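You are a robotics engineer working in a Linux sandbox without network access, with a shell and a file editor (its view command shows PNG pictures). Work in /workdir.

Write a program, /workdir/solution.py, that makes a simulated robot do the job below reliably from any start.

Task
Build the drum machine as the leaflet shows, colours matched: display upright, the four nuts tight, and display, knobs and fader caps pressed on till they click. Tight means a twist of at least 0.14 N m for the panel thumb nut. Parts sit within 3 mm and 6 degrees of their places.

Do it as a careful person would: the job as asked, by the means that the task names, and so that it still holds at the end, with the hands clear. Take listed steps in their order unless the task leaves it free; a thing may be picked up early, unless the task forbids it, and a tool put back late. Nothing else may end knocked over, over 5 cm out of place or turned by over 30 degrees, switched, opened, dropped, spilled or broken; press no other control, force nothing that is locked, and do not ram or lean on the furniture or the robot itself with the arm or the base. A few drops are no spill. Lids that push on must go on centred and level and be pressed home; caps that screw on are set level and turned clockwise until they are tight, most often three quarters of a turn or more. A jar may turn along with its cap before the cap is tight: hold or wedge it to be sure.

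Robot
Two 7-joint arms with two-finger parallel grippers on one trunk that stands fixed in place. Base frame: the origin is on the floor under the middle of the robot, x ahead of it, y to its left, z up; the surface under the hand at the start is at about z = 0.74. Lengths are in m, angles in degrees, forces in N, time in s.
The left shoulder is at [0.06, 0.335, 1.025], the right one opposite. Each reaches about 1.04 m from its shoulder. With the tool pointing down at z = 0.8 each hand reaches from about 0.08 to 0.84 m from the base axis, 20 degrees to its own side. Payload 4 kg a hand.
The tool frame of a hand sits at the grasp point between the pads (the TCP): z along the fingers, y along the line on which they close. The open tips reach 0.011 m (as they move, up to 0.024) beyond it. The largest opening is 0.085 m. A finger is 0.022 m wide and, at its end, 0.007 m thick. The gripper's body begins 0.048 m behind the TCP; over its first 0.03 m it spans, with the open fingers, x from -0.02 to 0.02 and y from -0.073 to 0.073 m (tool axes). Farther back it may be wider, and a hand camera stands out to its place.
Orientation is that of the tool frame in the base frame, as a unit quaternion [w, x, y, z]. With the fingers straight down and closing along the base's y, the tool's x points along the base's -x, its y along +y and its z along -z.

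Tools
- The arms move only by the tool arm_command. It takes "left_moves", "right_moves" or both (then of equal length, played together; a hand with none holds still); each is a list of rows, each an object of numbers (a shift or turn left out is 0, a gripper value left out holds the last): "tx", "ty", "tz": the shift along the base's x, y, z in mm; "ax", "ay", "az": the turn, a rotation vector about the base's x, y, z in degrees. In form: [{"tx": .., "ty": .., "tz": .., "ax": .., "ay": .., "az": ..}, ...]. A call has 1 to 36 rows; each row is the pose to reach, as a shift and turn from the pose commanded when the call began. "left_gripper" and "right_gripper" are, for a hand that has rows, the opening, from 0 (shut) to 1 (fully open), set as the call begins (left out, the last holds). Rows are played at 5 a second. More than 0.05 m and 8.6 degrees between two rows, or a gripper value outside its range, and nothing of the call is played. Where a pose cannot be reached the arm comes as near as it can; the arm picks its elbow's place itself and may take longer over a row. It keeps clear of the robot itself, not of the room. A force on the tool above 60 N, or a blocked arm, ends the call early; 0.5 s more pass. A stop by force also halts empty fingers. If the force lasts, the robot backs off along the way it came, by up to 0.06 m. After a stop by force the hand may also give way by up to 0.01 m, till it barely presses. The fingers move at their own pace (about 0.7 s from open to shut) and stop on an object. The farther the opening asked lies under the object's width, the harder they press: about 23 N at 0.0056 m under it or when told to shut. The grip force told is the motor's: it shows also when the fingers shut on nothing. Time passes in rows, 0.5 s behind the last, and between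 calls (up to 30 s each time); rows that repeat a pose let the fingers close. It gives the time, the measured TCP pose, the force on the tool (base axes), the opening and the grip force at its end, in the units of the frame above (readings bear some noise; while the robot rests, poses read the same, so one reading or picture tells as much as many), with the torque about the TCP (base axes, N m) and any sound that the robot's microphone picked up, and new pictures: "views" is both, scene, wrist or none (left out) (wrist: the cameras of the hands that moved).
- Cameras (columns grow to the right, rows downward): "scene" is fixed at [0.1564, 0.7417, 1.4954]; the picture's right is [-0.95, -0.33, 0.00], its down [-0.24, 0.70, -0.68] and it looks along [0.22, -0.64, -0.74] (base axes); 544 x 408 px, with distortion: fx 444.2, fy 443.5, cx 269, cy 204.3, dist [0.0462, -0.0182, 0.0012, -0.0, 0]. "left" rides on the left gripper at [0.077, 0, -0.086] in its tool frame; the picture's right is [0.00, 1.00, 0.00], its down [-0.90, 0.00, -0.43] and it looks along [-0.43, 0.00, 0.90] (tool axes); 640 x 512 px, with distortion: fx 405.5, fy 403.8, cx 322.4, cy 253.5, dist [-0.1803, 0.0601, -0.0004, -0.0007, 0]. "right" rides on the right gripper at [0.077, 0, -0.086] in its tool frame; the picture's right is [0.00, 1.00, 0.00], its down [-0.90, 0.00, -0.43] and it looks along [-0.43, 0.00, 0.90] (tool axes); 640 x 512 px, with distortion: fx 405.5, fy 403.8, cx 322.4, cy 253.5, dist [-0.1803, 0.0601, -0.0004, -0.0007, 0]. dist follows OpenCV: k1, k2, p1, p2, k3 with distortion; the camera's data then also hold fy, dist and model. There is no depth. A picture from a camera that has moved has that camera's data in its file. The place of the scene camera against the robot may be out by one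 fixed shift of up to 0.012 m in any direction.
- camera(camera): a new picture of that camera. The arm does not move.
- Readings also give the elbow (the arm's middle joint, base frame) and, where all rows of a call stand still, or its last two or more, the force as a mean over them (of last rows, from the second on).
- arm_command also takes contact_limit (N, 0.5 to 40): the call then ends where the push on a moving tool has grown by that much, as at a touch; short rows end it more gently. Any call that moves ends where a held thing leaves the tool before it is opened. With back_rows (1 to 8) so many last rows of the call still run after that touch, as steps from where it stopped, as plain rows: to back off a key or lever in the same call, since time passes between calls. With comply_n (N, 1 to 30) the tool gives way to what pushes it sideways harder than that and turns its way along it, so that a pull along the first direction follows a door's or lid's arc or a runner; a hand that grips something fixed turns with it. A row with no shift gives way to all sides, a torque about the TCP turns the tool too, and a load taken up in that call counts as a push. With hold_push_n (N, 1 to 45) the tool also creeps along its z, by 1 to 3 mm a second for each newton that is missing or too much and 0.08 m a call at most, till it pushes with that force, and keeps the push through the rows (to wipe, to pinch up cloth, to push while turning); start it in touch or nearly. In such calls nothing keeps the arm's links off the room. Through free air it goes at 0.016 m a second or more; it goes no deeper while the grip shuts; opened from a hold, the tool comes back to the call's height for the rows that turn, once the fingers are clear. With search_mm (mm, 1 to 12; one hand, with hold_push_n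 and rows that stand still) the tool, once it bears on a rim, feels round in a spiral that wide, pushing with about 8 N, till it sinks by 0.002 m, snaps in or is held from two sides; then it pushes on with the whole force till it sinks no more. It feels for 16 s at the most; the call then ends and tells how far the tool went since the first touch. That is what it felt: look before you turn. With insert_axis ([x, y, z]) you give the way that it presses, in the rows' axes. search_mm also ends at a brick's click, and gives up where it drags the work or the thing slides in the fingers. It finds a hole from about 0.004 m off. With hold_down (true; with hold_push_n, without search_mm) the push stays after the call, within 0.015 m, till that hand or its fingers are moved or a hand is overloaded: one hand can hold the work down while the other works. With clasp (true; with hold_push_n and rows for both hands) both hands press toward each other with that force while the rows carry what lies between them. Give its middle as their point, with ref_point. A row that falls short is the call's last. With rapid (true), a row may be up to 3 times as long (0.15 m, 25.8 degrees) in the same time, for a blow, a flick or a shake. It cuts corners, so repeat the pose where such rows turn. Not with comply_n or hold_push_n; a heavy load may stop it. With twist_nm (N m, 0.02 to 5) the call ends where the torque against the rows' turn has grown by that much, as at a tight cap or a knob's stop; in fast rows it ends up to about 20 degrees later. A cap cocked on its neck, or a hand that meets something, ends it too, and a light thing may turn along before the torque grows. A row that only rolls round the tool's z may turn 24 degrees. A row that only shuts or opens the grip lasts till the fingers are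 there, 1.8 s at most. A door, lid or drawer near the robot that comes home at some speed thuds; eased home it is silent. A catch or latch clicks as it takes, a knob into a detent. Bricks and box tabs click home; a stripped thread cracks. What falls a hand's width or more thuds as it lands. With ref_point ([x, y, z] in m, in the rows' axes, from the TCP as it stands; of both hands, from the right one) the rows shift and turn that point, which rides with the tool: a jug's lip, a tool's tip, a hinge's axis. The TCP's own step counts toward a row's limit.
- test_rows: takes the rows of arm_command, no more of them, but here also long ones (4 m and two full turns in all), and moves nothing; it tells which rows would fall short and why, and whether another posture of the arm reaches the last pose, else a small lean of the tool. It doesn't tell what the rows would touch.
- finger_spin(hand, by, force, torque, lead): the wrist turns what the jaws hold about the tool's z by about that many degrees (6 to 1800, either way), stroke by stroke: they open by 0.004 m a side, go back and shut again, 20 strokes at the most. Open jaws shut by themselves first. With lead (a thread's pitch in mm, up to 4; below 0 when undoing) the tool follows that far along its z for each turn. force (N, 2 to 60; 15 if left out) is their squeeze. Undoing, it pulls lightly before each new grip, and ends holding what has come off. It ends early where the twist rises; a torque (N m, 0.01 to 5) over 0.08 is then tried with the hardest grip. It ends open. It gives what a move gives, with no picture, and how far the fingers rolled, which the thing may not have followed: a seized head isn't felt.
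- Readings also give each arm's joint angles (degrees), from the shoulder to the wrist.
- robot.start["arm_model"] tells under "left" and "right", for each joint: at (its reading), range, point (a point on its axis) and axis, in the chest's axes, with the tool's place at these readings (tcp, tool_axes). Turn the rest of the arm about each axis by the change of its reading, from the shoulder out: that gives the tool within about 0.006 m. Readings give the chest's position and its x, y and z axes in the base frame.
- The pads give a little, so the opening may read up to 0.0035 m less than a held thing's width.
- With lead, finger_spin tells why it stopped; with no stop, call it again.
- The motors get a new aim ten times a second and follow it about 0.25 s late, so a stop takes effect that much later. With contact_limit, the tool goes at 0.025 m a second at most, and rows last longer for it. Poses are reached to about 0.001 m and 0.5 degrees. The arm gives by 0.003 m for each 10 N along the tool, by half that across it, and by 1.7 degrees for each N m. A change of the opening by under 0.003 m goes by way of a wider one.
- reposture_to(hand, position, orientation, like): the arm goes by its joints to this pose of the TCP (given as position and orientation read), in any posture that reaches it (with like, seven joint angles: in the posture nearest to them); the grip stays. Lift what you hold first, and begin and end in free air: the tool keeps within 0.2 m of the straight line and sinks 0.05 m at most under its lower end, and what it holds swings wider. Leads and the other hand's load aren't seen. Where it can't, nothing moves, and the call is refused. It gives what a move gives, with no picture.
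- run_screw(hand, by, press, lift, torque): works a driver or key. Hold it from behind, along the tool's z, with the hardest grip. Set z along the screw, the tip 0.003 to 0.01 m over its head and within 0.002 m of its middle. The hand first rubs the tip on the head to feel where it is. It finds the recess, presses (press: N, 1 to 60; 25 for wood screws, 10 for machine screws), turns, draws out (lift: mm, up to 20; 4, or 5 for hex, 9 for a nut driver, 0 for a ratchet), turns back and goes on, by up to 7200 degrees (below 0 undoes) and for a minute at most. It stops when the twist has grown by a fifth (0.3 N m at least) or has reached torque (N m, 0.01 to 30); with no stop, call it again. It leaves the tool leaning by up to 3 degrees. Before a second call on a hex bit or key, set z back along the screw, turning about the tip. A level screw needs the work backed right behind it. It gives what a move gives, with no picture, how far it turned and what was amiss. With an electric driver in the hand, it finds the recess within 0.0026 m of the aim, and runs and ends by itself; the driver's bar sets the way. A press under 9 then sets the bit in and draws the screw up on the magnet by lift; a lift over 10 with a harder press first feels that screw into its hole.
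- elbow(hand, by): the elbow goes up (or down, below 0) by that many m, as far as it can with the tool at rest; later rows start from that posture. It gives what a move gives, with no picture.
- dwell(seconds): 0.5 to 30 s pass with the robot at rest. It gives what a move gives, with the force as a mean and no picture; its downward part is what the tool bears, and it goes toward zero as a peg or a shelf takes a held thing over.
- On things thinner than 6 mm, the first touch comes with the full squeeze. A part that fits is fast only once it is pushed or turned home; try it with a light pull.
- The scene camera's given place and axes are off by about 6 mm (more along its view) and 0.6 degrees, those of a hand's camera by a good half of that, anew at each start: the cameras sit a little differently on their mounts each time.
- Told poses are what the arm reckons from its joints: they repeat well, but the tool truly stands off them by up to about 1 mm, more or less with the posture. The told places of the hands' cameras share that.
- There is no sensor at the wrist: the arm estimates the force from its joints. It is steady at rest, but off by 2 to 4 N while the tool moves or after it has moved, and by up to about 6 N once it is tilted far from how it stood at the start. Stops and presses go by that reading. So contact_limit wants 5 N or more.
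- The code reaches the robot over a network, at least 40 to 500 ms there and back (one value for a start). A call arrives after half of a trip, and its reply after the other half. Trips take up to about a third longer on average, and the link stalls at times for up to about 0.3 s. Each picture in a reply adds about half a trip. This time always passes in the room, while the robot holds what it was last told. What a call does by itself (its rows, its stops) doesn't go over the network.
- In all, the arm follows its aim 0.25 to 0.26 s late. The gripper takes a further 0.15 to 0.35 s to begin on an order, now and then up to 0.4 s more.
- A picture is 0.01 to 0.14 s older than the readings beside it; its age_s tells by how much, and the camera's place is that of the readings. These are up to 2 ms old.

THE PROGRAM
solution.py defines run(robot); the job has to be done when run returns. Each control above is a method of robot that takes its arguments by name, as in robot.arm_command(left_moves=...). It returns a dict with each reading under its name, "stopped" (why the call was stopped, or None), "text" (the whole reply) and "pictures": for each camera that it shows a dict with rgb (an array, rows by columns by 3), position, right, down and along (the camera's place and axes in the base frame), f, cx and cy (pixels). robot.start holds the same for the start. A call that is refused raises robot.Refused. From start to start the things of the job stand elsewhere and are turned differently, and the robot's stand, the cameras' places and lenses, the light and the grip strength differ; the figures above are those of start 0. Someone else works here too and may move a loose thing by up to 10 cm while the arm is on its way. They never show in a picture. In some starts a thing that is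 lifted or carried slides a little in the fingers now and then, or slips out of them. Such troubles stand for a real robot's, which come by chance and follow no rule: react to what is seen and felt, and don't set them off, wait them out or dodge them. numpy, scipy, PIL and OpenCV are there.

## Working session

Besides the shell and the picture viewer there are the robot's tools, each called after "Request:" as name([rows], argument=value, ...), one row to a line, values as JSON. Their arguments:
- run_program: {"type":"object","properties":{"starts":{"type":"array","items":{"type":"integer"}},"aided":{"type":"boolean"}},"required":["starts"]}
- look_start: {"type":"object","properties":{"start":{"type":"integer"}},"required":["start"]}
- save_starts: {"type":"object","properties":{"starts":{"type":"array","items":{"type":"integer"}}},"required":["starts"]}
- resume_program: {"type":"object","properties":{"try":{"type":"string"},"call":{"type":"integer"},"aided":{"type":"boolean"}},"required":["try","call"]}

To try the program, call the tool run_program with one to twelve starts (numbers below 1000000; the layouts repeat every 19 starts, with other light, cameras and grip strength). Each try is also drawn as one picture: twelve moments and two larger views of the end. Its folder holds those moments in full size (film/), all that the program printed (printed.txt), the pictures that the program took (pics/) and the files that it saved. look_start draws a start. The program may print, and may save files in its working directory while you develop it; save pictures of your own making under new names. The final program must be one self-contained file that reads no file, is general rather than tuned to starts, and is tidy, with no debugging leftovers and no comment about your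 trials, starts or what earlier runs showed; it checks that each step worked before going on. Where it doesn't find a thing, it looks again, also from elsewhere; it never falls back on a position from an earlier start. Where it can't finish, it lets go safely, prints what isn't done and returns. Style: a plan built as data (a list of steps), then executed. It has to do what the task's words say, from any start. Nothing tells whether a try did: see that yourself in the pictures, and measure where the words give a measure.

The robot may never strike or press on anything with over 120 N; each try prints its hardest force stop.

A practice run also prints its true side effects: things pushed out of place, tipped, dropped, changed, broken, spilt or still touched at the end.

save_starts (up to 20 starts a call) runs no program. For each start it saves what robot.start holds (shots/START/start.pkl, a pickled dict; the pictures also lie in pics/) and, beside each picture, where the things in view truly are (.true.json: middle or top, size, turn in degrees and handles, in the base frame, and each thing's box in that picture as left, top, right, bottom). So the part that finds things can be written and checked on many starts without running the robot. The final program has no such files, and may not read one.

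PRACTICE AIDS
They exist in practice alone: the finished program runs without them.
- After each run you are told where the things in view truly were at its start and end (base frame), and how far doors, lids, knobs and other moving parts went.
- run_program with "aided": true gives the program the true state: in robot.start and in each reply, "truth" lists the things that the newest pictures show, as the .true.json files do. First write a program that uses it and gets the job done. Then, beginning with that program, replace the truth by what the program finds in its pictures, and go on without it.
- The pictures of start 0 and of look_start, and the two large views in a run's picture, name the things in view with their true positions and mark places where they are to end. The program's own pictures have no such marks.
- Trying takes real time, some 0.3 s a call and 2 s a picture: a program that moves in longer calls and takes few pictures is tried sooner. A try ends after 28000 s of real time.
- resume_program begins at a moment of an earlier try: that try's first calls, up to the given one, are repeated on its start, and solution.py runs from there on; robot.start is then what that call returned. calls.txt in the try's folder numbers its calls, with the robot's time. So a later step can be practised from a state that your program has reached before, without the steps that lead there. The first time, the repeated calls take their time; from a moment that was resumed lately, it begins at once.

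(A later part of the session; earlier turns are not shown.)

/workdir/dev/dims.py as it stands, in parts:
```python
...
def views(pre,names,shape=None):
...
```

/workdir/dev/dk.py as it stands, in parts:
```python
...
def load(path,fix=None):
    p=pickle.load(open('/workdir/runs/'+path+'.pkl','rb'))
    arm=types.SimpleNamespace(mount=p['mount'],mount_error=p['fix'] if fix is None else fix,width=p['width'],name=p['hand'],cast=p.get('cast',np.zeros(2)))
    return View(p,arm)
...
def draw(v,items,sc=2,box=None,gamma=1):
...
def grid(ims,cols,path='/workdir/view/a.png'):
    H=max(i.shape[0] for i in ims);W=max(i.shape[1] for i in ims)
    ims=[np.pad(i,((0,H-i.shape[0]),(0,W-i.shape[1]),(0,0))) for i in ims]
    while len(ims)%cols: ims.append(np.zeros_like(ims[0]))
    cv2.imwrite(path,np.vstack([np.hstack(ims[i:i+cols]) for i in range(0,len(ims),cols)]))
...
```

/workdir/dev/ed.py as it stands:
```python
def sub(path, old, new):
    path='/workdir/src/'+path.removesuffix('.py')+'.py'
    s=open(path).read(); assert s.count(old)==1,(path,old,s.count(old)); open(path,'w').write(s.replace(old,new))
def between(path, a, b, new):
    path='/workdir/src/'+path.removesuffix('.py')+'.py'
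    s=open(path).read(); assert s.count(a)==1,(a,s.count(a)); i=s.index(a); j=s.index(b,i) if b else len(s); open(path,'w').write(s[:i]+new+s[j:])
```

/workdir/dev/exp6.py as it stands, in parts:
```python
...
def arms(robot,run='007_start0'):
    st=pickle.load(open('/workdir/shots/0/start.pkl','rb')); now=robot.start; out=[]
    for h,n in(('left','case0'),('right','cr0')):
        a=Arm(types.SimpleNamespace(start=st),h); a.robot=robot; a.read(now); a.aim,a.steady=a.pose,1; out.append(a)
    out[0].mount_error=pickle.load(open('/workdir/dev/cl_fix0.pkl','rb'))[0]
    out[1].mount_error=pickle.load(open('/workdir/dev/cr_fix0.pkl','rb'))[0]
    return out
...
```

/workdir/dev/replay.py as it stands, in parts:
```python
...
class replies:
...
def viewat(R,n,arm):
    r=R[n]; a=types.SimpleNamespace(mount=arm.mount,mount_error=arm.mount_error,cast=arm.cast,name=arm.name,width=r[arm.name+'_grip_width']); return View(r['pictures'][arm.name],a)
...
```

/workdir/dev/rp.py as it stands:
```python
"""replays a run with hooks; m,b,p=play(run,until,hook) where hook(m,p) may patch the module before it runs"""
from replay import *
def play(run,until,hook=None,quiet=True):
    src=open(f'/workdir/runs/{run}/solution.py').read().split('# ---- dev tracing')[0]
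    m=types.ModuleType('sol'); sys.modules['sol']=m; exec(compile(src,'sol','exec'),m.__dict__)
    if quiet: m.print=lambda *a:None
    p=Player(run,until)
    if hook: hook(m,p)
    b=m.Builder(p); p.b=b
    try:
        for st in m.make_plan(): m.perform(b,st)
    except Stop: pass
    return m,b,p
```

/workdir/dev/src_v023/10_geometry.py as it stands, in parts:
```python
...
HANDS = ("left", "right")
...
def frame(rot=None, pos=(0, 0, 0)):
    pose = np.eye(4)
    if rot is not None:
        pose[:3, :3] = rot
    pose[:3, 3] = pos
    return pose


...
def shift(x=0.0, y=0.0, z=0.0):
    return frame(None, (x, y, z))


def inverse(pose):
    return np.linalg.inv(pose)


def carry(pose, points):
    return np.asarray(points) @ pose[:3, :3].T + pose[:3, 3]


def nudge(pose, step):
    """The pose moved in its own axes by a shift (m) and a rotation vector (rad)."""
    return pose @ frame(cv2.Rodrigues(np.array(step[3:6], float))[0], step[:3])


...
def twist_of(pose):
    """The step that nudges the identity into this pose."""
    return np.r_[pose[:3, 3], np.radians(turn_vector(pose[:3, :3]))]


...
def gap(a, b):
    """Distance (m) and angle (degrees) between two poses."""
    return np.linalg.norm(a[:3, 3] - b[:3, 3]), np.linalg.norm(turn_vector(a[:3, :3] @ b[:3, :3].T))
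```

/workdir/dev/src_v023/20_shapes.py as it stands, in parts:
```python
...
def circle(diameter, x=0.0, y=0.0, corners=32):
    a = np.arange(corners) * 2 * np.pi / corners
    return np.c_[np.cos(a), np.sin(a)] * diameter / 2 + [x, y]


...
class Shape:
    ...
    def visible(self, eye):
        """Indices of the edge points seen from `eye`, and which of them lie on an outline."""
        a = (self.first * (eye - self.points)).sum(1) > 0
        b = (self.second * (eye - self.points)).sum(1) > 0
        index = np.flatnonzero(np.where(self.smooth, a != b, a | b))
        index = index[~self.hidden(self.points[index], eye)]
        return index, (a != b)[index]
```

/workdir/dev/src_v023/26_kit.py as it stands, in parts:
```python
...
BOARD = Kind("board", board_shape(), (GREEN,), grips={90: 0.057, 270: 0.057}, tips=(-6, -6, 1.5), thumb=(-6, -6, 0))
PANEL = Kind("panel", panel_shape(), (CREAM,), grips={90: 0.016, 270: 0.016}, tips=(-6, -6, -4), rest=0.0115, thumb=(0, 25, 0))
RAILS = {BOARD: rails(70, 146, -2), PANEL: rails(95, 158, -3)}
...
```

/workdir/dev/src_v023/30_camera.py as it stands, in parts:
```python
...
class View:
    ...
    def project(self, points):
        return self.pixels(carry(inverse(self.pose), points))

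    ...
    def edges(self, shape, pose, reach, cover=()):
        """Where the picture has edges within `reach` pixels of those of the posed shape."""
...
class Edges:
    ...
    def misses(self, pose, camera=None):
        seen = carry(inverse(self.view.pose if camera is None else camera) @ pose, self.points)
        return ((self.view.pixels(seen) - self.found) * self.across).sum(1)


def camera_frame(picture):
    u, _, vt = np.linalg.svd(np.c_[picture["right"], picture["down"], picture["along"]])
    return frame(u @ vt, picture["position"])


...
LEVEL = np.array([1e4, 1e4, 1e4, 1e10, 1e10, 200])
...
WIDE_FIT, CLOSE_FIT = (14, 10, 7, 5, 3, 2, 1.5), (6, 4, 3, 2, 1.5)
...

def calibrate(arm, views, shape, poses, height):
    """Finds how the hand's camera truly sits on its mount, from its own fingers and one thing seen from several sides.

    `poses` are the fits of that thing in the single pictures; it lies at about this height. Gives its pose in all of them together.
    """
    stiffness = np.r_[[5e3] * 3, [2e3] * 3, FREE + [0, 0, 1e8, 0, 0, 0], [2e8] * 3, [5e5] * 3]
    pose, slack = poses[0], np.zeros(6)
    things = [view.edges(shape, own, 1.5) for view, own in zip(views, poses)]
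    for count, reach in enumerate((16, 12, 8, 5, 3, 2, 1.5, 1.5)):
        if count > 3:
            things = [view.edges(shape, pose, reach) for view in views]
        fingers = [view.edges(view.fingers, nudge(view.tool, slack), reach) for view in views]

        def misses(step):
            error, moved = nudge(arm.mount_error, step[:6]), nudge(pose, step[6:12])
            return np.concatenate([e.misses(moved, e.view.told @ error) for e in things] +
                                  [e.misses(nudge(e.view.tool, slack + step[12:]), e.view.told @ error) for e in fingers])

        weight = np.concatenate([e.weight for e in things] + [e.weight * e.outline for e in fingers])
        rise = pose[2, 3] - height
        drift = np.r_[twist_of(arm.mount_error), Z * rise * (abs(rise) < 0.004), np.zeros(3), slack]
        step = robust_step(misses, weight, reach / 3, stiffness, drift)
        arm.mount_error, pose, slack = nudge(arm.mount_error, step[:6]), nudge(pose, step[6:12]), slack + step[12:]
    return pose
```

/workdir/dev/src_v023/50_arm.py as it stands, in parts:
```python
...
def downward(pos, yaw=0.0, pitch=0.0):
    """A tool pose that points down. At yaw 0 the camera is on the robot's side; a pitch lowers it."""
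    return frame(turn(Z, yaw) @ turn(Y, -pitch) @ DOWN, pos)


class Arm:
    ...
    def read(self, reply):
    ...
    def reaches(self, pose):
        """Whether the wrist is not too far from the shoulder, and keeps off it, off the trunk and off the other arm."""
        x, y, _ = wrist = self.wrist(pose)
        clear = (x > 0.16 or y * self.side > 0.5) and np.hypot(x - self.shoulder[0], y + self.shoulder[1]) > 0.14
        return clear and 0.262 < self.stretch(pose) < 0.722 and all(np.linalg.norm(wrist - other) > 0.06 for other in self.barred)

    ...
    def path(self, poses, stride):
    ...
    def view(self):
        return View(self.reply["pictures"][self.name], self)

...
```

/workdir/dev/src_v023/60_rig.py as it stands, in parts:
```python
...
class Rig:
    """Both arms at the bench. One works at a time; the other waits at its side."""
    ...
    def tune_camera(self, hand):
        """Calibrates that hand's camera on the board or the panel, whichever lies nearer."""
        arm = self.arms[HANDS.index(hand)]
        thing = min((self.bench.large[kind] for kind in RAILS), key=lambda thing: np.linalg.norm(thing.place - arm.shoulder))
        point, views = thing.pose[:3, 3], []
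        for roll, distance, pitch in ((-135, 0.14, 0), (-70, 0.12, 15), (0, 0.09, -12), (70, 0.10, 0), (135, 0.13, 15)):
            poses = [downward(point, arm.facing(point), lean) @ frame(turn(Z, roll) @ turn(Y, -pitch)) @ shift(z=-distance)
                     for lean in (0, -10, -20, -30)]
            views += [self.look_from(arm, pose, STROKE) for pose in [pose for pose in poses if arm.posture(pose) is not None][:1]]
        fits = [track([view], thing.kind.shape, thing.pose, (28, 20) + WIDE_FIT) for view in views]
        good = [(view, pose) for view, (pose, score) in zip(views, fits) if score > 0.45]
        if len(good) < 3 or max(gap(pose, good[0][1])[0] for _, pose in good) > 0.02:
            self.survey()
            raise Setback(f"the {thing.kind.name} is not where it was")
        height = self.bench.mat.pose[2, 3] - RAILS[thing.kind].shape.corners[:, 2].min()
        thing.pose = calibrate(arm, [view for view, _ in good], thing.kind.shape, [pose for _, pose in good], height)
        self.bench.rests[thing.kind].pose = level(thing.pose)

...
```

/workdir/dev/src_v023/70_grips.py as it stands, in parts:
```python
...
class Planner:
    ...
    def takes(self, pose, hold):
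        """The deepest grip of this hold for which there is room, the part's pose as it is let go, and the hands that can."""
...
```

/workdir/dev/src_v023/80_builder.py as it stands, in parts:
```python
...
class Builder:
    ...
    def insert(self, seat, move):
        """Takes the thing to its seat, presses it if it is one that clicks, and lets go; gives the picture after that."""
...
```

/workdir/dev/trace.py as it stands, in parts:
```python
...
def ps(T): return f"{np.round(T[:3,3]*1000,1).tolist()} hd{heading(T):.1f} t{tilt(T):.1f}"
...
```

```bash
cd /workdir/dev; cat trace.py; sed -n 1,60p ../runs/023_start54/log.txt | cut -c1-220
```

```text
# ---- dev tracing
import pickle as _pickle, sys as _sys, time as _time, traceback as _tb
_now=[0.0,0]; _log=[None]
def note(*a): print(f'[{_now[0]:.0f} #{_now[1]}]',*a,file=_log[0],flush=True)
def ps(T): return f"{np.round(T[:3,3]*1000,1).tolist()} hd{heading(T):.1f} t{tilt(T):.1f}"
class Recorder:
    def __init__(s,robot,path='replies.pkl'):
        s._r,s.start,s.Refused=robot,robot.start,robot.Refused; s.f=open(path,'wb') if path else None
        if s.f: _pickle.dump(robot.start,s.f)
    def __getattr__(s,name):
        def call(**k):
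            _now[1]+=1
            try: r=getattr(s._r,name)(**k)
            except s.Refused as e:
                note('REFUSED',name,str(e)[:200]); s.f and _pickle.dump(str(e),s.f); raise
            _now[0]=r['time']
            if s.f: _pickle.dump(dict(r,pictures={c:dict(p,rgb=None) for c,p in r['pictures'].items()}),s.f); s.f.flush()
            h=k.get('hand') or ('left' if 'left_moves' in k else 'right')
            extra=[l.replace(' (left hand)','').replace(' (right hand)','').replace('the force on the tool changed by as much as was asked','touch').split('; the comm')[0][:110] for l in r['text'].split('\n') if l and not l.startswith(('left','right','chest','time','picture'))]
            opts={a:b for a,b in k.items() if a in('contact_limit','hold_push_n','search_mm','twist_nm')}
            if extra or name!='arm_command' or 'hold_push_n' in k or 'twist_nm' in k: note('   ',name[:9],h,opts or '',np.round(np.array(r[h+'_position'])*1e3,1).tolist(),'F',r[h+'_contact_force'],'w',r[h+'_grip_width'],*(['Tz',r.get(h+'_ft_torque',[0]*3)[2],'j7',round(r[h+'_joint angles'][6])] if 'twist_nm' in k else []),extra)
            return r
        return call
_track=track
def track(views,shape,pose,*a,**k):
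    out=_track(views,shape,pose,*a,**k); who=_sys._getframe(1).f_code.co_name
    if who=='<listcomp>': who=_sys._getframe(2).f_code.co_name
    if who=='follow': who=_sys._getframe(2).f_code.co_name+'>deck'
    if who not in('judge','grip_seen','find_large','find_table','tune_camera'): note('   ',who,f's{out[1]:.2f}',ps(inverse(pose)@out[0]))
    return out
def _wrap(cls,name,say):
    f=getattr(cls,name)
    def g(*a,**k):
        r=f(*a,**k); t=say(r,*a); t and note(t); return r
    setattr(cls,name,g)
def _th(t): return 'none' if t is None else f"{COLOUR_NAMES.get(t.colour,'')} {t.kind.name if t.kind else 'patch'} {np.round(t.place*1e3).astype(int).tolist()} t{tilt(t.pose):.0f}"
_wrap(Sighting,'verdicts',lambda r,s:f"    seen {len(s.views)}v at {np.round(s.place*1e3).astype(int).tolist()}: "+' | '.join(f'{m:.2f} e{e:.2f} {_th(t)}' for m,e,t in r[:2]))
_wrap(Planner,'next_move',lambda m,s,*a:f"  plan {_th(s.thing)}: "+('none' if m is None else f"{m.arm.name} {'seat' if m.seating else 'stage '+ps(m.goal)} cost{m.cost:.1f} w{m.grip.width:.3f}/{m.take.opening:.3f} lean{lean_of(s.thing.pose@m.grip.pose):.0f}"))
_wrap(Hands,'grasp',lambda r,s,m:f"    grasped w{m.arm.width}")
_wrap(Hands,'press',lambda r,s,*a:f'    pressed {r*1e3:.1f}')
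_wrap(Hands,'grip_seen',lambda r,s,v:f'    in hand {ps(s.held.grip.pose@inverse(r))}')
_wrap(Builder,'looks_seated',lambda r,*a:'' if r else '    does not look seated')
_wrap(Planner,'removal',lambda m,s:f'  removal {_th(s.thing)}: '+(ps(m.goal) if m else 'none'))
_wrap(Builder,'lower',lambda r,s,seat,m,spin:f"    lowered {r} {ps(inverse(seat.pose(s.bench)@spin)@m.arm.pose@inverse(m.grip.pose))} F{m.arm.force.tolist()}")
_wrap(Rig,'lettering',lambda r,*a:f'  lettering {r}')
_wrap(Rig,'take_stock',lambda r,s:f"  case {ps(s.bench.large[CASE].pose)} stock {len(s.bench.parts)}: "+' '.join(f"{COLOUR_NAMES.get(p.colour,'k')[0]}{p.breadth*1e3:.0f}@{p.place[0]*1e3:.0f},{p.place[1]*1e3:.0f}" for p in s.bench.parts if not p.fitted))
_wrap(Rig,'tune_camera',lambda r,s,h:f"  cam {np.round(twist_of(s.arms[HANDS.index(h)].mount_error)*[1e3,1e3,1e3,57.3,57.3,57.3],1).tolist()}")
_perform,_run,_init=perform,run,Setback.__init__
def _setback(s,*a): _init(s,*a); note('!! SETBACK',*a)
Setback.__init__=_setback
def perform(b,step):
    note('STEP',step.title)
    ok=_perform(b,step)
    if not ok: note('FAILED STEP',step.title); print('FAILED STEP',step.title)
    return ok or any(w in step.title for w in ('pad','nut','knob','cap','display'))
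def run(robot,path='replies.pkl',log='log.txt'):
    _log[0]=open(log,'w') if log else _sys.stdout
    try: _run(Recorder(robot,path))
    finally: note('END cpu',round(_time.process_time())); print('time',_now[0])
[0 #0] STEP survey the bench
[9 #2]     reposture right  [300.0, -579.8, 1030.0] F [-0.2, 0.6, -1.3] w 0.0851 []
[46 #11] STEP calibrate the right camera
[73 #16]   cam [1.4, 2.4, -0.6, -0.4, -0.3, 0.1]
[73 #16] STEP calibrate the left camera
[124 #28]     reposture left  [299.6, 580.6, 1030.5] F [0.6, 0.0, 0.4] w 0.0851 []
[140 #32] !! SETBACK the board is not where it was
[203 #47] !! SETBACK the board is not where it was
[254 #59]     reposture left  [300.2, 579.8, 1030.1] F [-0.4, 0.4, 0.5] w 0.0851 []
[269 #63] !! SETBACK the board is not where it was
[295 #69]   cam [-2.2, 6.0, 0.9, -0.1, 0.4, -0.6]
[295 #69] STEP spot the small parts
[295 #69]   case [543.0, -9.0, 748.7] hd-89.9 t0.0 stock 19: k20@297,244 k15@293,-308 k15@296,-161 k14@357,-212 r34@423,38 r33@427,206 r22@281,244 r20@293,-241 o36@340,337 o35@364,468 y36@320,25 y34@433,367 y20@454,156 y
[295 #69] STEP make the case ready
[302 #70]   lettering True
[302 #70] STEP fit the board
[302 #70]   plan  board [563, 283, 776] t0: left seat cost0.5 w0.057/0.065 lean0
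[311 #73]     measure>deck s0.80 [-1.9, -2.2, -0.7] hd0.0 t0.0
[315 #74]     confirm>deck s0.78 [-0.3, -0.2, 0.3] hd0.0 t0.2
[320 #76]     grasped w0.0572
[325 #78]     in hand [-0.2, -0.3, -0.1] hd0.2 t0.3
[326 #79]     in hand [-0.2, -0.4, -0.1] hd0.2 t0.3
[329 #80]     lowered True [0.2, 0.6, 0.8] hd-0.2 t0.4 F[0.0, 0.2, 3.4]
[342 #85]     measure>deck s0.82 [0.3, 0.4, 0.6] hd0.0 t0.1
[342 #85]     measure>deck s0.79 [-0.0, 0.2, 0.0] hd0.0 t0.0
[342 #85] STEP fit the rear red pad
[350 #87]     seen 2v at [427, 206, 758]: 1.70 e0.70 red pad [426, 208, 760] t0 | 0.96 e0.37 red pad [425, 207, 752] t150
[350 #87]   plan red pad [426, 208, 760] t0: left seat cost0.2 w0.026/0.034 lean0
[353 #88]     confirm s0.67 [-0.1, 0.3, 0.0] hd-0.1 t0.0
[357 #90]     grasped w0.026
[362 #92]     in hand [-0.0, 0.2, 0.0] hd-0.0 t0.0
[362 #92]     confirm>deck s0.75 [-0.2, 0.5, 0.2] hd0.0 t0.0
[365 #93]     lowered True [-0.2, -0.5, 0.4] hd0.2 t0.1 F[-0.8, 0.7, 4.5]
[368 #95]     looks_seated>deck s0.78 [0.2, -0.3, -0.1] hd0.1 t0.0
[368 #95]     looks_seated s0.75 [0.2, -0.3, -0.9] hd0.5 t0.0
[368 #95] STEP fit the rear orange pad
[378 #97]     seen 2v at [364, 468, 749]: 1.62 e0.60 orange pad [363, 471, 750] t1 | 1.01 e0.38 orange pad [363, 470, 743] t159
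[378 #97]   plan orange pad [363, 471, 750] t0: left seat cost0.3 w0.026/0.034 lean0
[381 #98]     confirm s0.60 [0.4, -0.2, 0.0] hd0.1 t0.0
[386 #100]     grasped w0.026
[392 #102]     in hand [0.3, 0.1, 0.0] hd0.0 t0.0
[392 #102]     confirm>deck s0.79 [-0.0, -0.2, -0.2] hd-0.0 t0.0
[394 #103]     lowered True [-0.0, -0.0, 0.8] hd-0.1 t0.1 F[-0.5, 0.1, 4.7]
[397 #105]     looks_seated>deck s0.82 [0.2, 0.2, 0.1] hd-0.0 t0.0
[397 #105]     looks_seated s0.79 [-0.2, -0.1, -0.5] hd0.6 t0.0
[397 #105] STEP fit the rear yellow pad
[407 #107]     seen 2v at [433, 367, 758]: 1.61 e0.61 yellow pad [433, 368, 760] t0 | 0.82 e0.24 yellow pad [434, 370, 757] t47
[407 #107]   plan yellow pad [433, 368, 760] t0: left seat cost0.2 w0.026/0.034 lean0
[410 #108]     confirm s0.69 [-0.3, 0.3, -0.0] hd0.1 t0.0
[414 #110]     grasped w0.026
[419 #112]     in hand [0.4, 0.3, -0.3] hd0.0 t0.0
[419 #112]     confirm>deck s0.78 [-0.1, -0.8, 0.2] hd0.0 t0.0
[422 #113]     lowered True [0.1, -0.6, 1.0] hd-0.2 t0.2 F[-1.4, 1.8, 4.1]
[425 #115]     looks_seated>deck s0.79 [-0.1, -0.0, -0.0] hd0.0 t0.0
[425 #115]     looks_seated s0.72 [0.3, 0.2, -0.4] hd0.8 t0.0
[425 #115] STEP fit the front red pad
[434 #117]     seen 2v at [423, 38, 758]: 1.65 e0.64 red pad [421, 38, 760] t1 | 1.00 e0.39 red pad [420, 37, 751] t156
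[434 #117]   plan red pad [421, 38, 760] t0: left seat cost0.2 w0.026/0.034 lean0
[439 #118]     confirm s0.85 [0.1, 0.1, -0.0] hd-0.2 t0.0
[444 #120]     grasped w0.026
```

```bash
cd /workdir/dev; cat > t_cal3.py <<'EOF'
from rp import *
import pickle,time
out=[]
for run in sorted(os.path.basename(d) for d in glob.glob('/workdir/runs/02[23]_start*')):
    sets=[]
    def hook(m,p):
        tr=m.track
        def track(views,shape,pose,reaches,*a,**k):
            if reaches[0]==28:
                v=views[0]
                sets.append((p.n,v.arm.name,'board' if shape is m.BOARD.shape else 'panel',pose.copy(),v.told,p.n))
            return tr(views,shape,pose,reaches,*a,**k)
        m.track=track
        ts=m.Rig.take_stock
        def stop(s): raise Stop
        m.Rig.take_stock=stop
    m,b,p=play(run,100,hook)
    R=p.R
    groups={}
    for n,h,kind,pose,told,_ in sets:
        k=[i for i in range(n+1) if not isinstance(R.all[i],str) and h in R.all[i]['pictures'] and np.allclose(camera_frame(R.all[i]['pictures'][h]),told)][-1]
        groups.setdefault((n,h,kind),[pose,[]])[1].append(k)
    for (n,h,kind),(pose,ks) in groups.items():
        arm=b.rig.arms[HANDS.index(h)]
        out.append(dict(run=run,hand=h,kind=kind,pose=pose,calls=ks,mount=arm.mount,error=arm.mount_error,cast=arm.cast,final=b.bench.large[m.BOARD if kind=='board' else m.PANEL].pose))
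        print(run,h,kind,ks,np.round(twist_of(arm.mount_error)*[1e3,1e3,1e3,57.3,57.3,57.3],1),ps(inverse(pose)@out[-1]['final']),flush=True)
pickle.dump(out,open('calsets.pkl','wb'))
EOF
time python3 t_cal3.py
```

```text
022_start39 right panel [13, 14, 15, 16, 17] [ 1.5 -0.7  3.   0.5  0.4 -0.1] [ 3.36  3.66 -4.52] hd 0.13 tilt 0.47
022_start39 left board [19, 20, 21, 22, 23] [ 3.7  0.6  9.8 -0.2 -0.1  0.3] [ 3.87 -3.62 -9.05] hd -0.28 tilt 0.21
022_start40 right panel [12, 13, 14, 15, 16] [ 3.2 -1.  -2.9  0.2 -0.1 -0.2] [2.73 2.51 1.99] hd 0.17 tilt 0.16
022_start40 left board [18, 19, 20, 21, 22] [-0.6  0.3  3.6  0.1  0.1 -0.6] [-1.45 -0.81 -3.23] hd 0.63 tilt 0.32
022_start42 right panel [12, 13, 14, 15, 16] [-0.5 -0.8  3.4  0.  -0.1  0. ] [-0.48  0.08 -4.95] hd -0.08 tilt 0.12
022_start42 left board [18, 19, 20, 21, 22] [-1.  -0.8 -0.8  0.1 -0.2  0.1] [-1.54  0.96  0.97] hd -0.16 tilt 0.40
022_start43 right panel [14, 15, 16, 17, 18] [-1.8 -0.2  6.   0.1  0.2 -0. ] [-0.62 -0.09 -5.96] hd 0.07 tilt 0.41
022_start43 left board [20, 21, 22, 23, 24] [ 0.9  1.8  7.7 -0.   0.4  0.1] [ 3.77 -2.89 -6.65] hd 0.03 tilt 0.35
022_start44 right panel [13, 14, 15, 16, 17] [ 1.8 -0.9 -0.4  0.1  0.3 -0. ] [ 3.04  0.55 -1.02] hd 0.06 tilt 0.15
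022_start44 left board [19, 20, 21, 22, 23] [-0.5 -0.7 -1.5  0.1 -0.   0.3] [-0.72  2.37  2.03] hd -0.34 tilt 0.26
022_start45 right panel [12, 13, 14, 15, 16] [ 1.8 -2.9  3.3 -0.2 -0.1  0.2] [ 2.2   0.59 -3.49] hd -0.26 tilt 0.12
022_start45 left board [19, 20, 21, 22, 23] [-2.7 -0.1  3.4 -0.   0.5 -0.7] [-0.65 -1.77 -2.82] hd 0.90 tilt 0.25
023_start38 right panel [13, 14, 15, 16, 17] [-0.3 -0.7  0.   0.1 -0.1 -0. ] [-0.75  0.88 -1.14] hd -0.02 tilt 0.08
023_start38 left board [19, 20, 21, 22, 23] [ 0.5 -0.4  6.7  0.3  0.1  0.4] [ 1.53  1.19 -6.16] hd -0.41 tilt 0.54
023_start41 right panel [13, 14, 15, 16, 17] [ 0.6 -1.4  4.7 -0.4 -0.3  0.1] [-1.44 -1.9  -5.76] hd -0.06 tilt 0.56
023_start41 left board [19, 20, 21, 22, 23] [-0.6  2.1 -2.   0.3 -0.1  0.6] [-0.84  0.84  2.72] hd -0.55 tilt 0.27
023_start46 right panel [13, 14, 15, 16, 17] [ 2.3  1.5  0.9 -0.1 -0.1 -0.1] [ 0.94 -2.55 -1.76] hd 0.10 tilt 0.15
023_start46 left board [19, 20, 21, 22, 23] [ 2.2  0.3  6.6  0.2 -0.   0.2] [ 1.77  0.64 -6.38] hd -0.16 tilt 0.38
023_start47 right panel [14, 15, 16, 17, 18] [-1.7  0.3 -3.1 -0.2 -0.6 -0.1] [-5.53 -1.06  2.79] hd 0.01 tilt 0.61
023_start47 left board [20, 21, 22, 23, 24] [2.4 4.2 2.3 0.1 0.1 0.1] [ 3.51 -3.58 -1.38] hd -0.16 tilt 0.40
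023_start48 right panel [13, 14, 15, 16, 17] [ 0.2  0.4  2.9  0.3 -0.1  0.1] [ 0.07  0.86 -2.94] hd -0.09 tilt 0.22
023_start48 left board [19, 20, 21, 22, 23] [-4.1  0.6  6.2  0.1  0.2 -0.2] [-2.7  -1.97 -6.15] hd 0.20 tilt 0.14
023_start49 right panel [13, 14, 15, 16, 17] [ 0.9  2.8 -3.   0.1 -0.2 -0.1] [ 0.75 -2.84  3.14] hd 0.04 tilt 0.20
023_start49 left board [19, 20, 21, 22, 23] [-1.4  1.3 -7.4  0.1  0.   0.2] [-1.03 -0.69  8.63] hd -0.22 tilt 0.23
023_start50 right panel [12, 13, 14, 15, 16] [ 0.7  1.3 -0.1 -0.3  0.1  0.3] [ 1.92 -3.43 -0.25] hd -0.35 tilt 0.46
023_start50 left board [18, 19, 20, 21, 22] [-1.4 -3.9  9.3 -0.2  0.2 -0.2] [-0.02  1.51 -9.19] hd 0.23 tilt 0.77
023_start51 right panel [13, 14, 15, 16, 17] [ 4.2 -0.3  1.8  0.   0.1 -0.1] [ 4.57 -0.   -1.81] hd 0.11 tilt 0.05
023_start51 left board [19, 20, 21, 22, 23] [-1.   0.3 -6.4 -0.   0.   0.1] [-1.12 -0.48  6.18] hd -0.08 tilt 0.29
023_start52 right panel [13, 14, 15, 16, 17] [ 0.4  0.7  1.7  0.1  0.4 -0.2] [ 2.28 -0.37 -1.76] hd 0.26 tilt 0.29
023_start52 left board [19, 20, 21, 22, 23] [ 1.3  4.5  1.2  0.1 -0.5  0.3] [-1.98 -4.21 -0.6 ] hd -0.33 tilt 0.69
023_start54 right panel [12, 13, 14, 15, 16] [ 1.4  2.4 -0.6 -0.4 -0.3  0.1] [-0.5  -5.56  0.83] hd -0.12 tilt 0.53
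023_start54 left board [18, 19, 20, 21, 22] [-2.2  6.   0.9 -0.1  0.4 -0.6] [-0.85 -6.47  0.96] hd 0.71 tilt 0.14
023_start54 left board [34, 35, 36, 37, 38] [-2.2  6.   0.9 -0.1  0.4 -0.6] [-0.32 -6.74  0.37] hd 0.69 tilt 0.16
023_start54 left board [49, 50, 51, 52, 53] [-2.2  6.   0.9 -0.1  0.4 -0.6] [-0.2  -7.55  0.2 ] hd 0.79 tilt 0.62
023_start54 left board [65, 66, 67, 68, 69] [-2.2  6.   0.9 -0.1  0.4 -0.6] [-0.72 -6.57  1.17] hd 0.70 tilt 0.19
023_start55 right panel [13, 14, 15, 16, 17] [-0.7  2.3 -0.9  0.1  0.2  0.2] [ 0.57 -1.67  0.81] hd -0.15 tilt 0.40
023_start55 left board [19, 20, 21, 22, 23] [ 0.6  1.8 -4.  -0.  -0.1  0.4] [-0.94 -2.18  4.35] hd -0.38 tilt 0.56
023_start56 right panel [12, 13, 14, 15, 16] [ 0.1  5.1 -2.1 -0.  -0.2  0.2] [ 0.18 -5.19  2.33] hd -0.18 tilt 0.18
023_start56 left board [18, 19, 20, 21, 22] [ 1.3 -0.8  8.8 -0.6 -0.1  0.4] [  1.08  -3.89 -10.27] hd -0.44 tilt 0.05
real	2m20.533s
user	2m19.194s
sys	0m2.962s
```

```bash
cd /workdir/dev; cat > t_cal4.py <<'EOF'
from replay import *
import time,copy
sets=pickle.load(open('calsets.pkl','rb'))
seed=int(sys.argv[1]); rng=np.random.default_rng(seed)
def A(view,shape,pose): return track([view],shape,pose,(28,20)+WIDE_FIT)
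def B(view,shape,pose):
    pose=track([view],shape,pose,(28,20,14,10,7),LEVEL)[0]
    return track([view],shape,pose,CLOSE_FIT)
def C(view,shape,pose):
    best=(None,-1)
    for x,y in itertools.product((0,-0.008,0.008),repeat=2):
        fit=B(view,shape,pose@shift(x,y))
        best=max(best,fit,key=lambda f:f[1])
        if best[1]>0.6: break
    return best
def D(view,shape,pose):
    best=(None,-1)
    for x,y in itertools.product((0,-0.008,0.008),repeat=2):
        fit=track([view],shape,pose@shift(x,y),WIDE_FIT,LEVEL)
        best=max(best,fit,key=lambda f:f[1])
        if best[1]>0.6: break
    return track([view],shape,best[0],CLOSE_FIT)
tot={}
for k in rng.permutation(len(sets))[:int(sys.argv[2])]:
    s=sets[k]; R=replies(s['run']); kind=BOARD if s['kind']=='board' else PANEL
    err=nudge(np.eye(4),rng.normal(size=6)*[.0045,.0045,.008,.008,.008,.008])
    extra=s['error']@inverse(err)
    arm=types.SimpleNamespace(mount=s['mount']@extra,mount_error=np.eye(4),cast=s['cast'],name=s['hand'])
    views=[viewat(R,n,arm) for n in s['calls']]
    for v in views: v.told=v.told@extra; v.arm=arm
    sv=downward((0,0,0),180,-20*rng.integers(2))@arm.mount
    eye=s['final'][:3,3]-sv[:3,2]*0.43; cam=frame(sv[:3,:3],eye)
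    start=cam@inverse(err)@inverse(cam)@s['final']
    line=f"{s['run']} {s['hand']:5} {np.round(twist_of(err)[:3]*1e3,1)}"
    for name,f in dict(A=A,B=B,C=C,D=D).items():
        arm.mount_error=np.eye(4); t=time.time()
        fits=[f(v,kind.shape,start) for v in views]
        good=[(v,p) for v,(p,sc) in zip(views,fits) if sc>0.45]
        t=time.time()-t
        res='-'
        if len(good)>=3:
            spread=max(gap(p,good[0][1])[0] for _,p in good)
            pose=calibrate(arm,[v for v,_ in good],kind.shape,[p for _,p in good],0.7487-RAILS[kind].shape.corners[:,2].min())
            res=f"sp{spread*1e3:.0f} e{gap(arm.mount_error,err)[0]*1e3:.1f}"
        line+=f" | {name} {len(good)} {res} {t:.1f}s"
        tot[name]=tot.get(name,0)+len(good)
    print(line,flush=True)
print(tot)
EOF
(python3 t_cal4.py 1 16 > /tmp/c1.txt & python3 t_cal4.py 2 16 > /tmp/c2.txt; wait); cat /tmp/c1.txt /tmp/c2.txt
```

```text
023_start51 right [-0.8 -1.9  1.7] | A 5 sp6 e0.1 0.5s | B 5 sp6 e0.1 0.5s | C 5 sp6 e0.1 0.5s | D 5 sp6 e0.1 1.3s
022_start44 left  [9.2 2.9 5.3] | A 1 - 0.7s | B 2 - 0.8s | C 5 sp17 e1.4 2.2s | D 5 sp17 e1.4 2.2s
023_start49 right [ 0.5 -5.5 -5.5] | A 5 sp14 e0.0 0.5s | B 5 sp14 e0.0 0.6s | C 5 sp14 e0.0 0.5s | D 5 sp14 e0.0 1.0s
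023_start46 right [ 0.2 -2.3  4.7] | A 5 sp4 e0.0 0.5s | B 5 sp4 e0.0 0.5s | C 5 sp4 e0.0 0.5s | D 5 sp4 e0.0 0.4s
022_start39 right [ 3.3 -2.3  7. ] | A 4 sp11 e0.3 0.5s | B 4 sp11 e0.3 0.5s | C 5 sp11 e0.2 1.2s | D 5 sp11 e0.2 1.3s
022_start43 right [-1.4  0.2  2.2] | A 5 sp8 e0.0 0.5s | B 5 sp8 e0.0 0.5s | C 5 sp8 e0.0 0.5s | D 5 sp8 e0.0 0.6s
022_start43 left  [-2.1  1.1  6.1] | A 2 - 0.8s | B 2 - 0.8s | C 5 sp12 e0.6 1.5s | D 5 sp12 e0.6 1.4s
023_start46 left  [-3.6  3.4  2. ] | A 4 sp10 e0.6 0.8s | B 5 sp10 e0.6 0.9s | C 5 sp10 e0.6 0.9s | D 5 sp10 e0.6 2.8s
023_start41 left  [-0.5 -2.   6.2] | A 5 sp7 e0.0 0.9s | B 5 sp7 e0.0 0.9s | C 5 sp7 e0.0 0.9s | D 5 sp7 e0.0 2.6s
022_start40 left  [ 3.1 -2.9 -0. ] | A 5 sp10 e0.0 0.8s | B 5 sp10 e0.0 0.9s | C 5 sp10 e0.0 0.9s | D 5 sp10 e0.0 1.5s
023_start52 right [ 1.2 -0.4 -2.1] | A 4 sp8 e0.3 0.5s | B 5 sp8 e0.0 0.5s | C 5 sp8 e0.0 0.5s | D 5 sp8 e0.0 1.5s
023_start47 left  [-6.4  1.5 -5.2] | A 3 sp13 e1.1 0.9s | B 3 sp13 e1.1 0.9s | C 5 sp14 e1.7 1.9s | D 5 sp14 e1.6 1.9s
023_start51 left  [ 5.5  1.7 -7. ] | A 1 - 0.8s | B 1 - 0.9s | C 5 sp17 e2.4 4.6s | D 3 sp17 e2.1 3.9s
023_start48 right [ 0.6 -0.9  6.8] | A 5 sp5 e0.0 0.5s | B 5 sp5 e0.0 0.5s | C 5 sp5 e0.0 0.5s | D 5 sp5 e0.0 0.4s
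023_start56 right [ 2.1 -4.7  5.3] | A 5 sp10 e0.0 0.4s | B 5 sp10 e0.0 0.5s | C 5 sp10 e0.0 0.5s | D 5 sp10 e0.0 1.8s
022_start39 left  [ 11.5  -4.5 -10. ] | A 1 - 0.8s | B 1 - 0.9s | C 3 sp27 e2.5 4.9s | D 2 - 3.6s
{'A': 60, 'B': 63, 'C': 78, 'D': 75}
023_start54 left  [ -7.4  -7.8 -12. ] | A 1 - 0.8s | B 1 - 0.9s | C 2 - 6.2s | D 2 - 4.0s
023_start48 right [3.3 0.9 2.3] | A 4 sp10 e0.3 0.5s | B 5 sp10 e0.1 0.6s | C 5 sp10 e0.1 1.1s | D 5 sp10 e0.1 1.1s
023_start49 right [ 1.1  8.1 -6.1] | A 5 sp14 e0.0 0.5s | B 5 sp14 e0.0 0.5s | C 5 sp14 e0.0 0.5s | D 5 sp14 e0.0 0.6s
022_start43 left  [ -1.1   6.  -15. ] | A 5 sp8 e0.8 0.9s | B 5 sp8 e0.8 0.9s | C 5 sp8 e0.8 0.8s | D 5 sp8 e0.8 1.7s
023_start54 left  [5.5 0.4 8. ] | A 2 - 0.8s | B 2 - 0.8s | C 5 sp12 e1.4 3.3s | D 5 sp12 e1.4 3.1s
023_start38 right [-3.5  2.9 -1.6] | A 5 sp8 e0.0 0.5s | B 5 sp8 e0.0 0.5s | C 5 sp8 e0.0 0.5s | D 5 sp8 e0.0 0.7s
023_start52 right [ -6.9 -11.    9.6] | A 5 sp16 e1.0 0.4s | B 5 sp16 e1.0 0.5s | C 5 sp16 e1.0 0.6s | D 5 sp16 e1.0 0.7s
022_start43 right [-3.3  2.2 -0.6] | A 3 sp10 e0.5 0.5s | B 4 sp11 e0.7 0.6s | C 5 sp11 e0.3 0.9s | D 5 sp11 e0.6 0.9s
022_start40 left  [ 1.9 -1.2 -5.5] | A 5 sp10 e0.0 0.8s | B 5 sp10 e0.0 0.9s | C 5 sp10 e0.0 0.9s | D 5 sp10 e0.0 1.5s
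023_start54 left  [-0.6 -4.1  1.5] | A 5 sp10 e1.2 0.8s | B 5 sp10 e1.2 0.9s | C 5 sp10 e1.2 0.9s | D 5 sp10 e1.2 1.9s
023_start49 left  [ 0.7 -3.8 -1.8] | A 5 sp8 e0.0 0.8s | B 5 sp8 e0.0 0.9s | C 5 sp8 e0.0 0.9s | D 5 sp8 e0.0 0.8s
023_start51 left  [ -3.1  -3.7 -12.6] | A 1 - 0.9s | B 2 - 0.9s | C 5 sp17 e0.0 2.2s | D 5 sp17 e0.0 2.6s
023_start51 right [11.1  1.4 -3.7] | A 2 - 0.4s | B 2 - 0.5s | C 5 sp19 e4.1 2.1s | D 5 sp19 e3.9 1.4s
022_start45 right [ -4.3   1.6 -15.7] | A 4 sp16 e0.1 0.5s | B 4 sp16 e0.1 0.5s | C 5 sp16 e0.0 0.7s | D 4 sp16 e0.1 1.1s
023_start50 left  [ 3.4  0.2 -6. ] | A 5 sp8 e0.0 0.8s | B 5 sp8 e0.0 0.9s | C 5 sp8 e0.0 0.9s | D 5 sp8 e0.0 0.8s
023_start41 right [ 3.6 -3.  -4.4] | A 5 sp8 e0.0 0.4s | B 5 sp8 e0.0 0.5s | C 5 sp8 e0.0 0.5s | D 5 sp8 e0.0 0.4s
{'A': 62, 'B': 65, 'C': 77, 'D': 76}
```

```bash
cd /workdir/dev; python3 - <<'EOF'
from ed import *
sub('30_camera','''def calibrate(arm, views, shape, poses, height):''','''def hunt(view, shape, pose):
    """Fits a large shape that lies about level, from starts ever farther round this pose till one takes."""
    best = pose, 0.0
    for x, y in sorted(itertools.product(np.linspace(-0.016, 0.016, 5), repeat=2), key=np.linalg.norm):
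        rough = track([view], shape, pose @ shift(x, y), (28, 20, 14, 10, 7), LEVEL)[0]
        best = max(best, track([view], shape, rough, CLOSE_FIT), key=lambda fit: fit[1])
        if best[1] > 0.6:
            break
    return best


def calibrate(arm, views, shape, poses, height):''')
sub('30_camera','''    for count, reach in enumerate((16, 12, 8, 5, 3, 2, 1.5, 1.5)):
        if count > 3:''','''    for count, reach in enumerate((40, 20, 16, 12, 8, 5, 3, 2, 1.5, 1.5)):
        if count > 5:''')
sub('30_camera','''        fingers = [view.edges(view.fingers, nudge(view.tool, slack), reach) for view in views]
''','''        fingers = [view.edges(view.fingers, nudge(view.tool, slack), reach) for view in views if count > 1]
''')
sub('60_rig','''        fits = [track([view], thing.kind.shape, thing.pose, (28, 20) + WIDE_FIT) for view in views]
''','''        fits = [hunt(view, thing.kind.shape, thing.pose) for view in views]
''')
sub('60_rig','''for _, pose in good) > 0.02:''','''for _, pose in good) > 0.035:''')
EOF
python3 - <<'EOF'
import re
s=open('/workdir/dev/t_cal4.py').read()
s=s.replace("dict(A=A,B=B,C=C,D=D)","dict(H=hunt)").replace('''e{gap(arm.mount_error,err)[0]*1e3:.1f}"''','''e{np.round(twist_of(inverse(err)@arm.mount_error)*[1e3,1e3,1e3,57.3,57.3,57.3],1)} {[round(sc,2) for _,sc in fits]}"''')
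open('/workdir/dev/t_cal4.py','w').write(s)
EOF
(python3 t_cal4.py 1 20 > /tmp/c1.txt & python3 t_cal4.py 2 20 > /tmp/c2.txt; wait); cat /tmp/c1.txt /tmp/c2.txt
```

```text
023_start51 right [-0.8 -1.9  1.7] | H 5 sp6 e[ 0.1 -0.1  0.  -0.  -0.   0.1] [0.95, 0.95, 0.91, 0.94, 0.97] 0.5s
022_start44 left  [9.2 2.9 5.3] | H 5 sp17 e[-0.  0. -0.  0.  0. -0.] [0.84, 0.82, 0.82, 0.81, 0.83] 2.0s
023_start49 right [ 0.5 -5.5 -5.5] | H 5 sp14 e[-0. -0.  0. -0.  0. -0.] [0.97, 0.96, 0.93, 0.96, 0.97] 0.5s
023_start46 right [ 0.2 -2.3  4.7] | H 5 sp4 e[ 0.  0.  0.  0. -0.  0.] [0.94, 0.93, 0.94, 0.93, 0.91] 0.5s
022_start39 right [ 3.3 -2.3  7. ] | H 5 sp11 e[-0.  0.  0.  0.  0. -0.] [0.97, 0.93, 0.92, 0.94, 0.96] 1.0s
022_start43 right [-1.4  0.2  2.2] | H 5 sp8 e[-0.  0. -0.  0.  0. -0.] [0.96, 0.92, 0.9, 0.93, 0.95] 0.5s
022_start43 left  [-2.1  1.1  6.1] | H 5 sp12 e[ 0.5  0.5 -0.2  0.1 -0.1  0.1] [0.83, 0.82, 0.81, 0.83, 0.8] 1.7s
023_start46 left  [-3.6  3.4  2. ] | H 5 sp10 e[ 0.  0. -0.  0. -0.  0.] [0.73, 0.65, 0.71, 0.73, 0.68] 0.8s
023_start41 left  [-0.5 -2.   6.2] | H 5 sp7 e[ 0.  0.  0.  0. -0.  0.] [0.81, 0.8, 0.81, 0.8, 0.82] 0.8s
022_start40 left  [ 3.1 -2.9 -0. ] | H 5 sp10 e[-0.  0.  0.  0.  0. -0.] [0.84, 0.82, 0.83, 0.82, 0.81] 0.8s
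023_start52 right [ 1.2 -0.4 -2.1] | H 5 sp8 e[-0. -0.  0. -0.  0. -0.] [0.95, 0.95, 0.95, 0.96, 0.95] 0.5s
023_start47 left  [-6.4  1.5 -5.2] | H 5 sp14 e[-0.1 -0.1  0.  -0.   0.  -0.1] [0.81, 0.79, 0.8, 0.8, 0.8] 1.1s
023_start51 left  [ 5.5  1.7 -7. ] | H 5 sp17 e[-0.  0. -0.  0.  0. -0.] [0.67, 0.63, 0.67, 0.68, 0.66] 3.6s
023_start48 right [ 0.6 -0.9  6.8] | H 5 sp5 e[-0. -0.  0. -0.  0. -0.] [0.97, 0.94, 0.93, 0.96, 0.97] 0.4s
023_start56 right [ 2.1 -4.7  5.3] | H 5 sp10 e[ 0.  0. -0. -0. -0.  0.] [0.97, 0.96, 0.94, 0.96, 0.97] 0.4s
022_start39 left  [ 11.5  -4.5 -10. ] | H 5 sp26 e[-0.6 -0.1 -0.2 -0.   0.2 -0.3] [0.79, 0.75, 0.77, 0.79, 0.79] 7.2s
022_start45 left  [-1.6  2.4 -3.2] | H 5 sp4 e[-0. -0. -0. -0.  0. -0.] [0.76, 0.73, 0.77, 0.77, 0.74] 0.9s
023_start54 left  [-4.3  0.  -9. ] | H 5 sp5 e[ 0.9 -0.2 -0.3 -0.1 -0.3  0.4] [0.84, 0.8, 0.81, 0.81, 0.82] 1.0s
023_start50 left  [-0.2  2.3 -3.4] | H 5 sp3 e[-0.  0.  0.  0.  0. -0.] [0.84, 0.82, 0.83, 0.83, 0.81] 0.9s
023_start50 right [ 3.8 -2.7 -8.4] | H 5 sp11 e[-0. -0.  0.  0.  0. -0.] [0.97, 0.94, 0.9, 0.96, 0.96] 0.5s
{'H': 100}
023_start54 left  [ -7.4  -7.8 -12. ] | H 5 sp29 e[ 1.6 -0.2 -0.3 -0.1 -0.4  0.7] [0.83, 0.8, 0.8, 0.8, 0.82] 8.6s
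023_start48 right [3.3 0.9 2.3] | H 5 sp10 e[-0. -0.  0. -0.  0. -0.] [0.97, 0.94, 0.93, 0.95, 0.97] 0.9s
023_start49 right [ 1.1  8.1 -6.1] | H 5 sp14 e[-0. -0. -0. -0.  0. -0.] [0.97, 0.94, 0.91, 0.95, 0.97] 0.4s
022_start43 left  [ -1.1   6.  -15. ] | H 5 sp8 e[ 0.5  0.5 -0.2  0.1 -0.1  0.2] [0.83, 0.82, 0.79, 0.82, 0.8] 0.8s
023_start54 left  [5.5 0.4 8. ] | H 5 sp12 e[ 0.9 -0.  -0.5 -0.1 -0.3  0.5] [0.83, 0.81, 0.83, 0.82, 0.82] 2.5s
023_start38 right [-3.5  2.9 -1.6] | H 5 sp8 e[-0.  0.  0.  0.  0. -0.] [0.96, 0.95, 0.94, 0.96, 0.96] 0.4s
023_start52 right [ -6.9 -11.    9.6] | H 5 sp16 e[ 0. -0. -0. -0. -0.  0.] [0.95, 0.95, 0.95, 0.95, 0.95] 0.4s
022_start43 right [-3.3  2.2 -0.6] | H 5 sp11 e[-0.  0.  0.  0.  0. -0.] [0.96, 0.92, 0.9, 0.93, 0.95] 0.6s
022_start40 left  [ 1.9 -1.2 -5.5] | H 5 sp10 e[-0.  0.  0.  0.  0. -0.] [0.84, 0.82, 0.83, 0.82, 0.81] 0.8s
023_start54 left  [-0.6 -4.1  1.5] | H 5 sp10 e[ 1.1 -0.1 -0.3 -0.1 -0.3  0.5] [0.83, 0.81, 0.82, 0.81, 0.82] 0.8s
023_start49 left  [ 0.7 -3.8 -1.8] | H 5 sp8 e[ 0.  0. -0.  0. -0.  0.] [0.79, 0.78, 0.8, 0.78, 0.8] 0.7s
023_start51 left  [ -3.1  -3.7 -12.6] | H 5 sp17 e[-0.  0. -0.  0.  0. -0.] [0.67, 0.63, 0.66, 0.67, 0.66] 1.6s
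023_start51 right [11.1  1.4 -3.7] | H 5 sp19 e[ 0.1 -0.1  0.  -0.  -0.   0.1] [0.96, 0.93, 0.89, 0.93, 0.97] 1.9s
022_start45 right [ -4.3   1.6 -15.7] | H 5 sp16 e[ 0. -0.  0. -0. -0.  0.] [0.96, 0.96, 0.94, 0.96, 0.95] 0.6s
023_start50 left  [ 3.4  0.2 -6. ] | H 5 sp8 e[-0.  0. -0.  0.  0. -0.] [0.84, 0.82, 0.82, 0.83, 0.81] 0.9s
023_start41 right [ 3.6 -3.  -4.4] | H 5 sp8 e[ 0.  0. -0.  0. -0.  0.] [0.96, 0.94, 0.94, 0.96, 0.95] 0.5s
023_start46 right [ 3.1  5.9 -6.5] | H 5 sp8 e[-0.  0. -0.  0.  0. -0.] [0.94, 0.93, 0.91, 0.93, 0.91] 0.5s
023_start41 left  [-0.2  2.3 -7.5] | H 5 sp2 e[ 0. -0.  0.  0. -0.  0.] [0.81, 0.8, 0.8, 0.8, 0.82] 0.9s
023_start56 right [-7.   3.  -7.2] | H 5 sp16 e[ 0. -0. -0. -0. -0. -0.] [0.97, 0.95, 0.91, 0.95, 0.97] 0.7s
023_start50 right [-6.3  1.9 -7.1] | H 5 sp12 e[ 0.  0. -0. -0. -0.  0.] [0.97, 0.94, 0.91, 0.95, 0.96] 0.6s
{'H': 100}
```

```bash
cd /workdir/dev; cat > /tmp/t54.py <<'EOF'
import sys; sys.path.insert(0,'/workdir/dev')
from replay import *
sets=[s for s in pickle.load(open('calsets.pkl','rb')) if s['run']=='023_start54' and s['hand']=='left']
R=replies('023_start54')
for s in sets:
    arm=types.SimpleNamespace(mount=s['mount'],mount_error=np.eye(4),cast=s['cast'],name=s['hand'])
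    views=[viewat(R,n,arm) for n in s['calls']]
    fits=[hunt(v,BOARD.shape,s['pose']) for v in views]
    pose=calibrate(arm,views,BOARD.shape,[p for p,_ in fits],0.7487-RAILS[BOARD].shape.corners[:,2].min())
    print(np.round(twist_of(arm.mount_error)*[1e3,1e3,1e3,57.3,57.3,57.3],2),ps(pose))
    for v in views:
        e=v.edges(v.fingers,v.tool,2); w=e.weight*e.outline
        print('   ',round(w.sum()),len(w),np.round(np.percentile(np.abs(e.misses(v.tool))[w>0.5],[50,80]),2))
grid([draw(v,[(BOARD.shape,pose)],1) if False else None for v in views][:0]+[(lambda im,v:[cv2.circle(im,tuple(((u+.5)*2-.5).round().astype(int)),1,(0,255,255),-1) for u in v.project(carry(v.tool,v.fingers.points[v.fingers.visible(carry(inverse(v.tool),v.eye))[0]]))] and im)(draw(v,[(BOARD.shape,pose)],2),v) for v in views[2:3]],1)
EOF
python3 /tmp/t54.py
```

```text
[ 0.28 -0.07 -0.48 -0.04 -0.13  0.23] [563.39 281.85 762.55] hd -90.82 tilt 0.37
    61 418 [0.2  0.79]
    58 418 [0.24 1.11]
    69 418 [0.31 1.19]
    69 418 [0.32 1.13]
    73 418 [0.35 0.95]
[ 0.43 -0.21 -0.29 -0.08 -0.19  0.24] [563.23 281.84 762.6 ] hd -90.87 tilt 0.29
    58 418 [0.23 0.89]
    59 418 [0.32 0.98]
    70 418 [0.29 1.29]
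    66 418 [0.33 1.24]
    72 418 [0.32 1.05]
[ 0.41 -0.17 -0.25 -0.04 -0.16  0.26] [563.23 281.81 762.61] hd -90.85 tilt 0.30
    62 418 [0.19 0.82]
    58 418 [0.31 1.08]
    70 418 [0.38 1.24]
    69 418 [0.29 0.79]
    69 418 [0.27 1.04]
[ 0.48 -0.35 -0.28 -0.13 -0.21  0.29] [563.28 281.91 762.64] hd -90.89 tilt 0.15
    60 418 [0.21 0.89]
    61 418 [0.29 1.07]
    69 418 [0.31 1.29]
    68 418 [0.34 1.17]
    71 418 [0.26 0.74]
```

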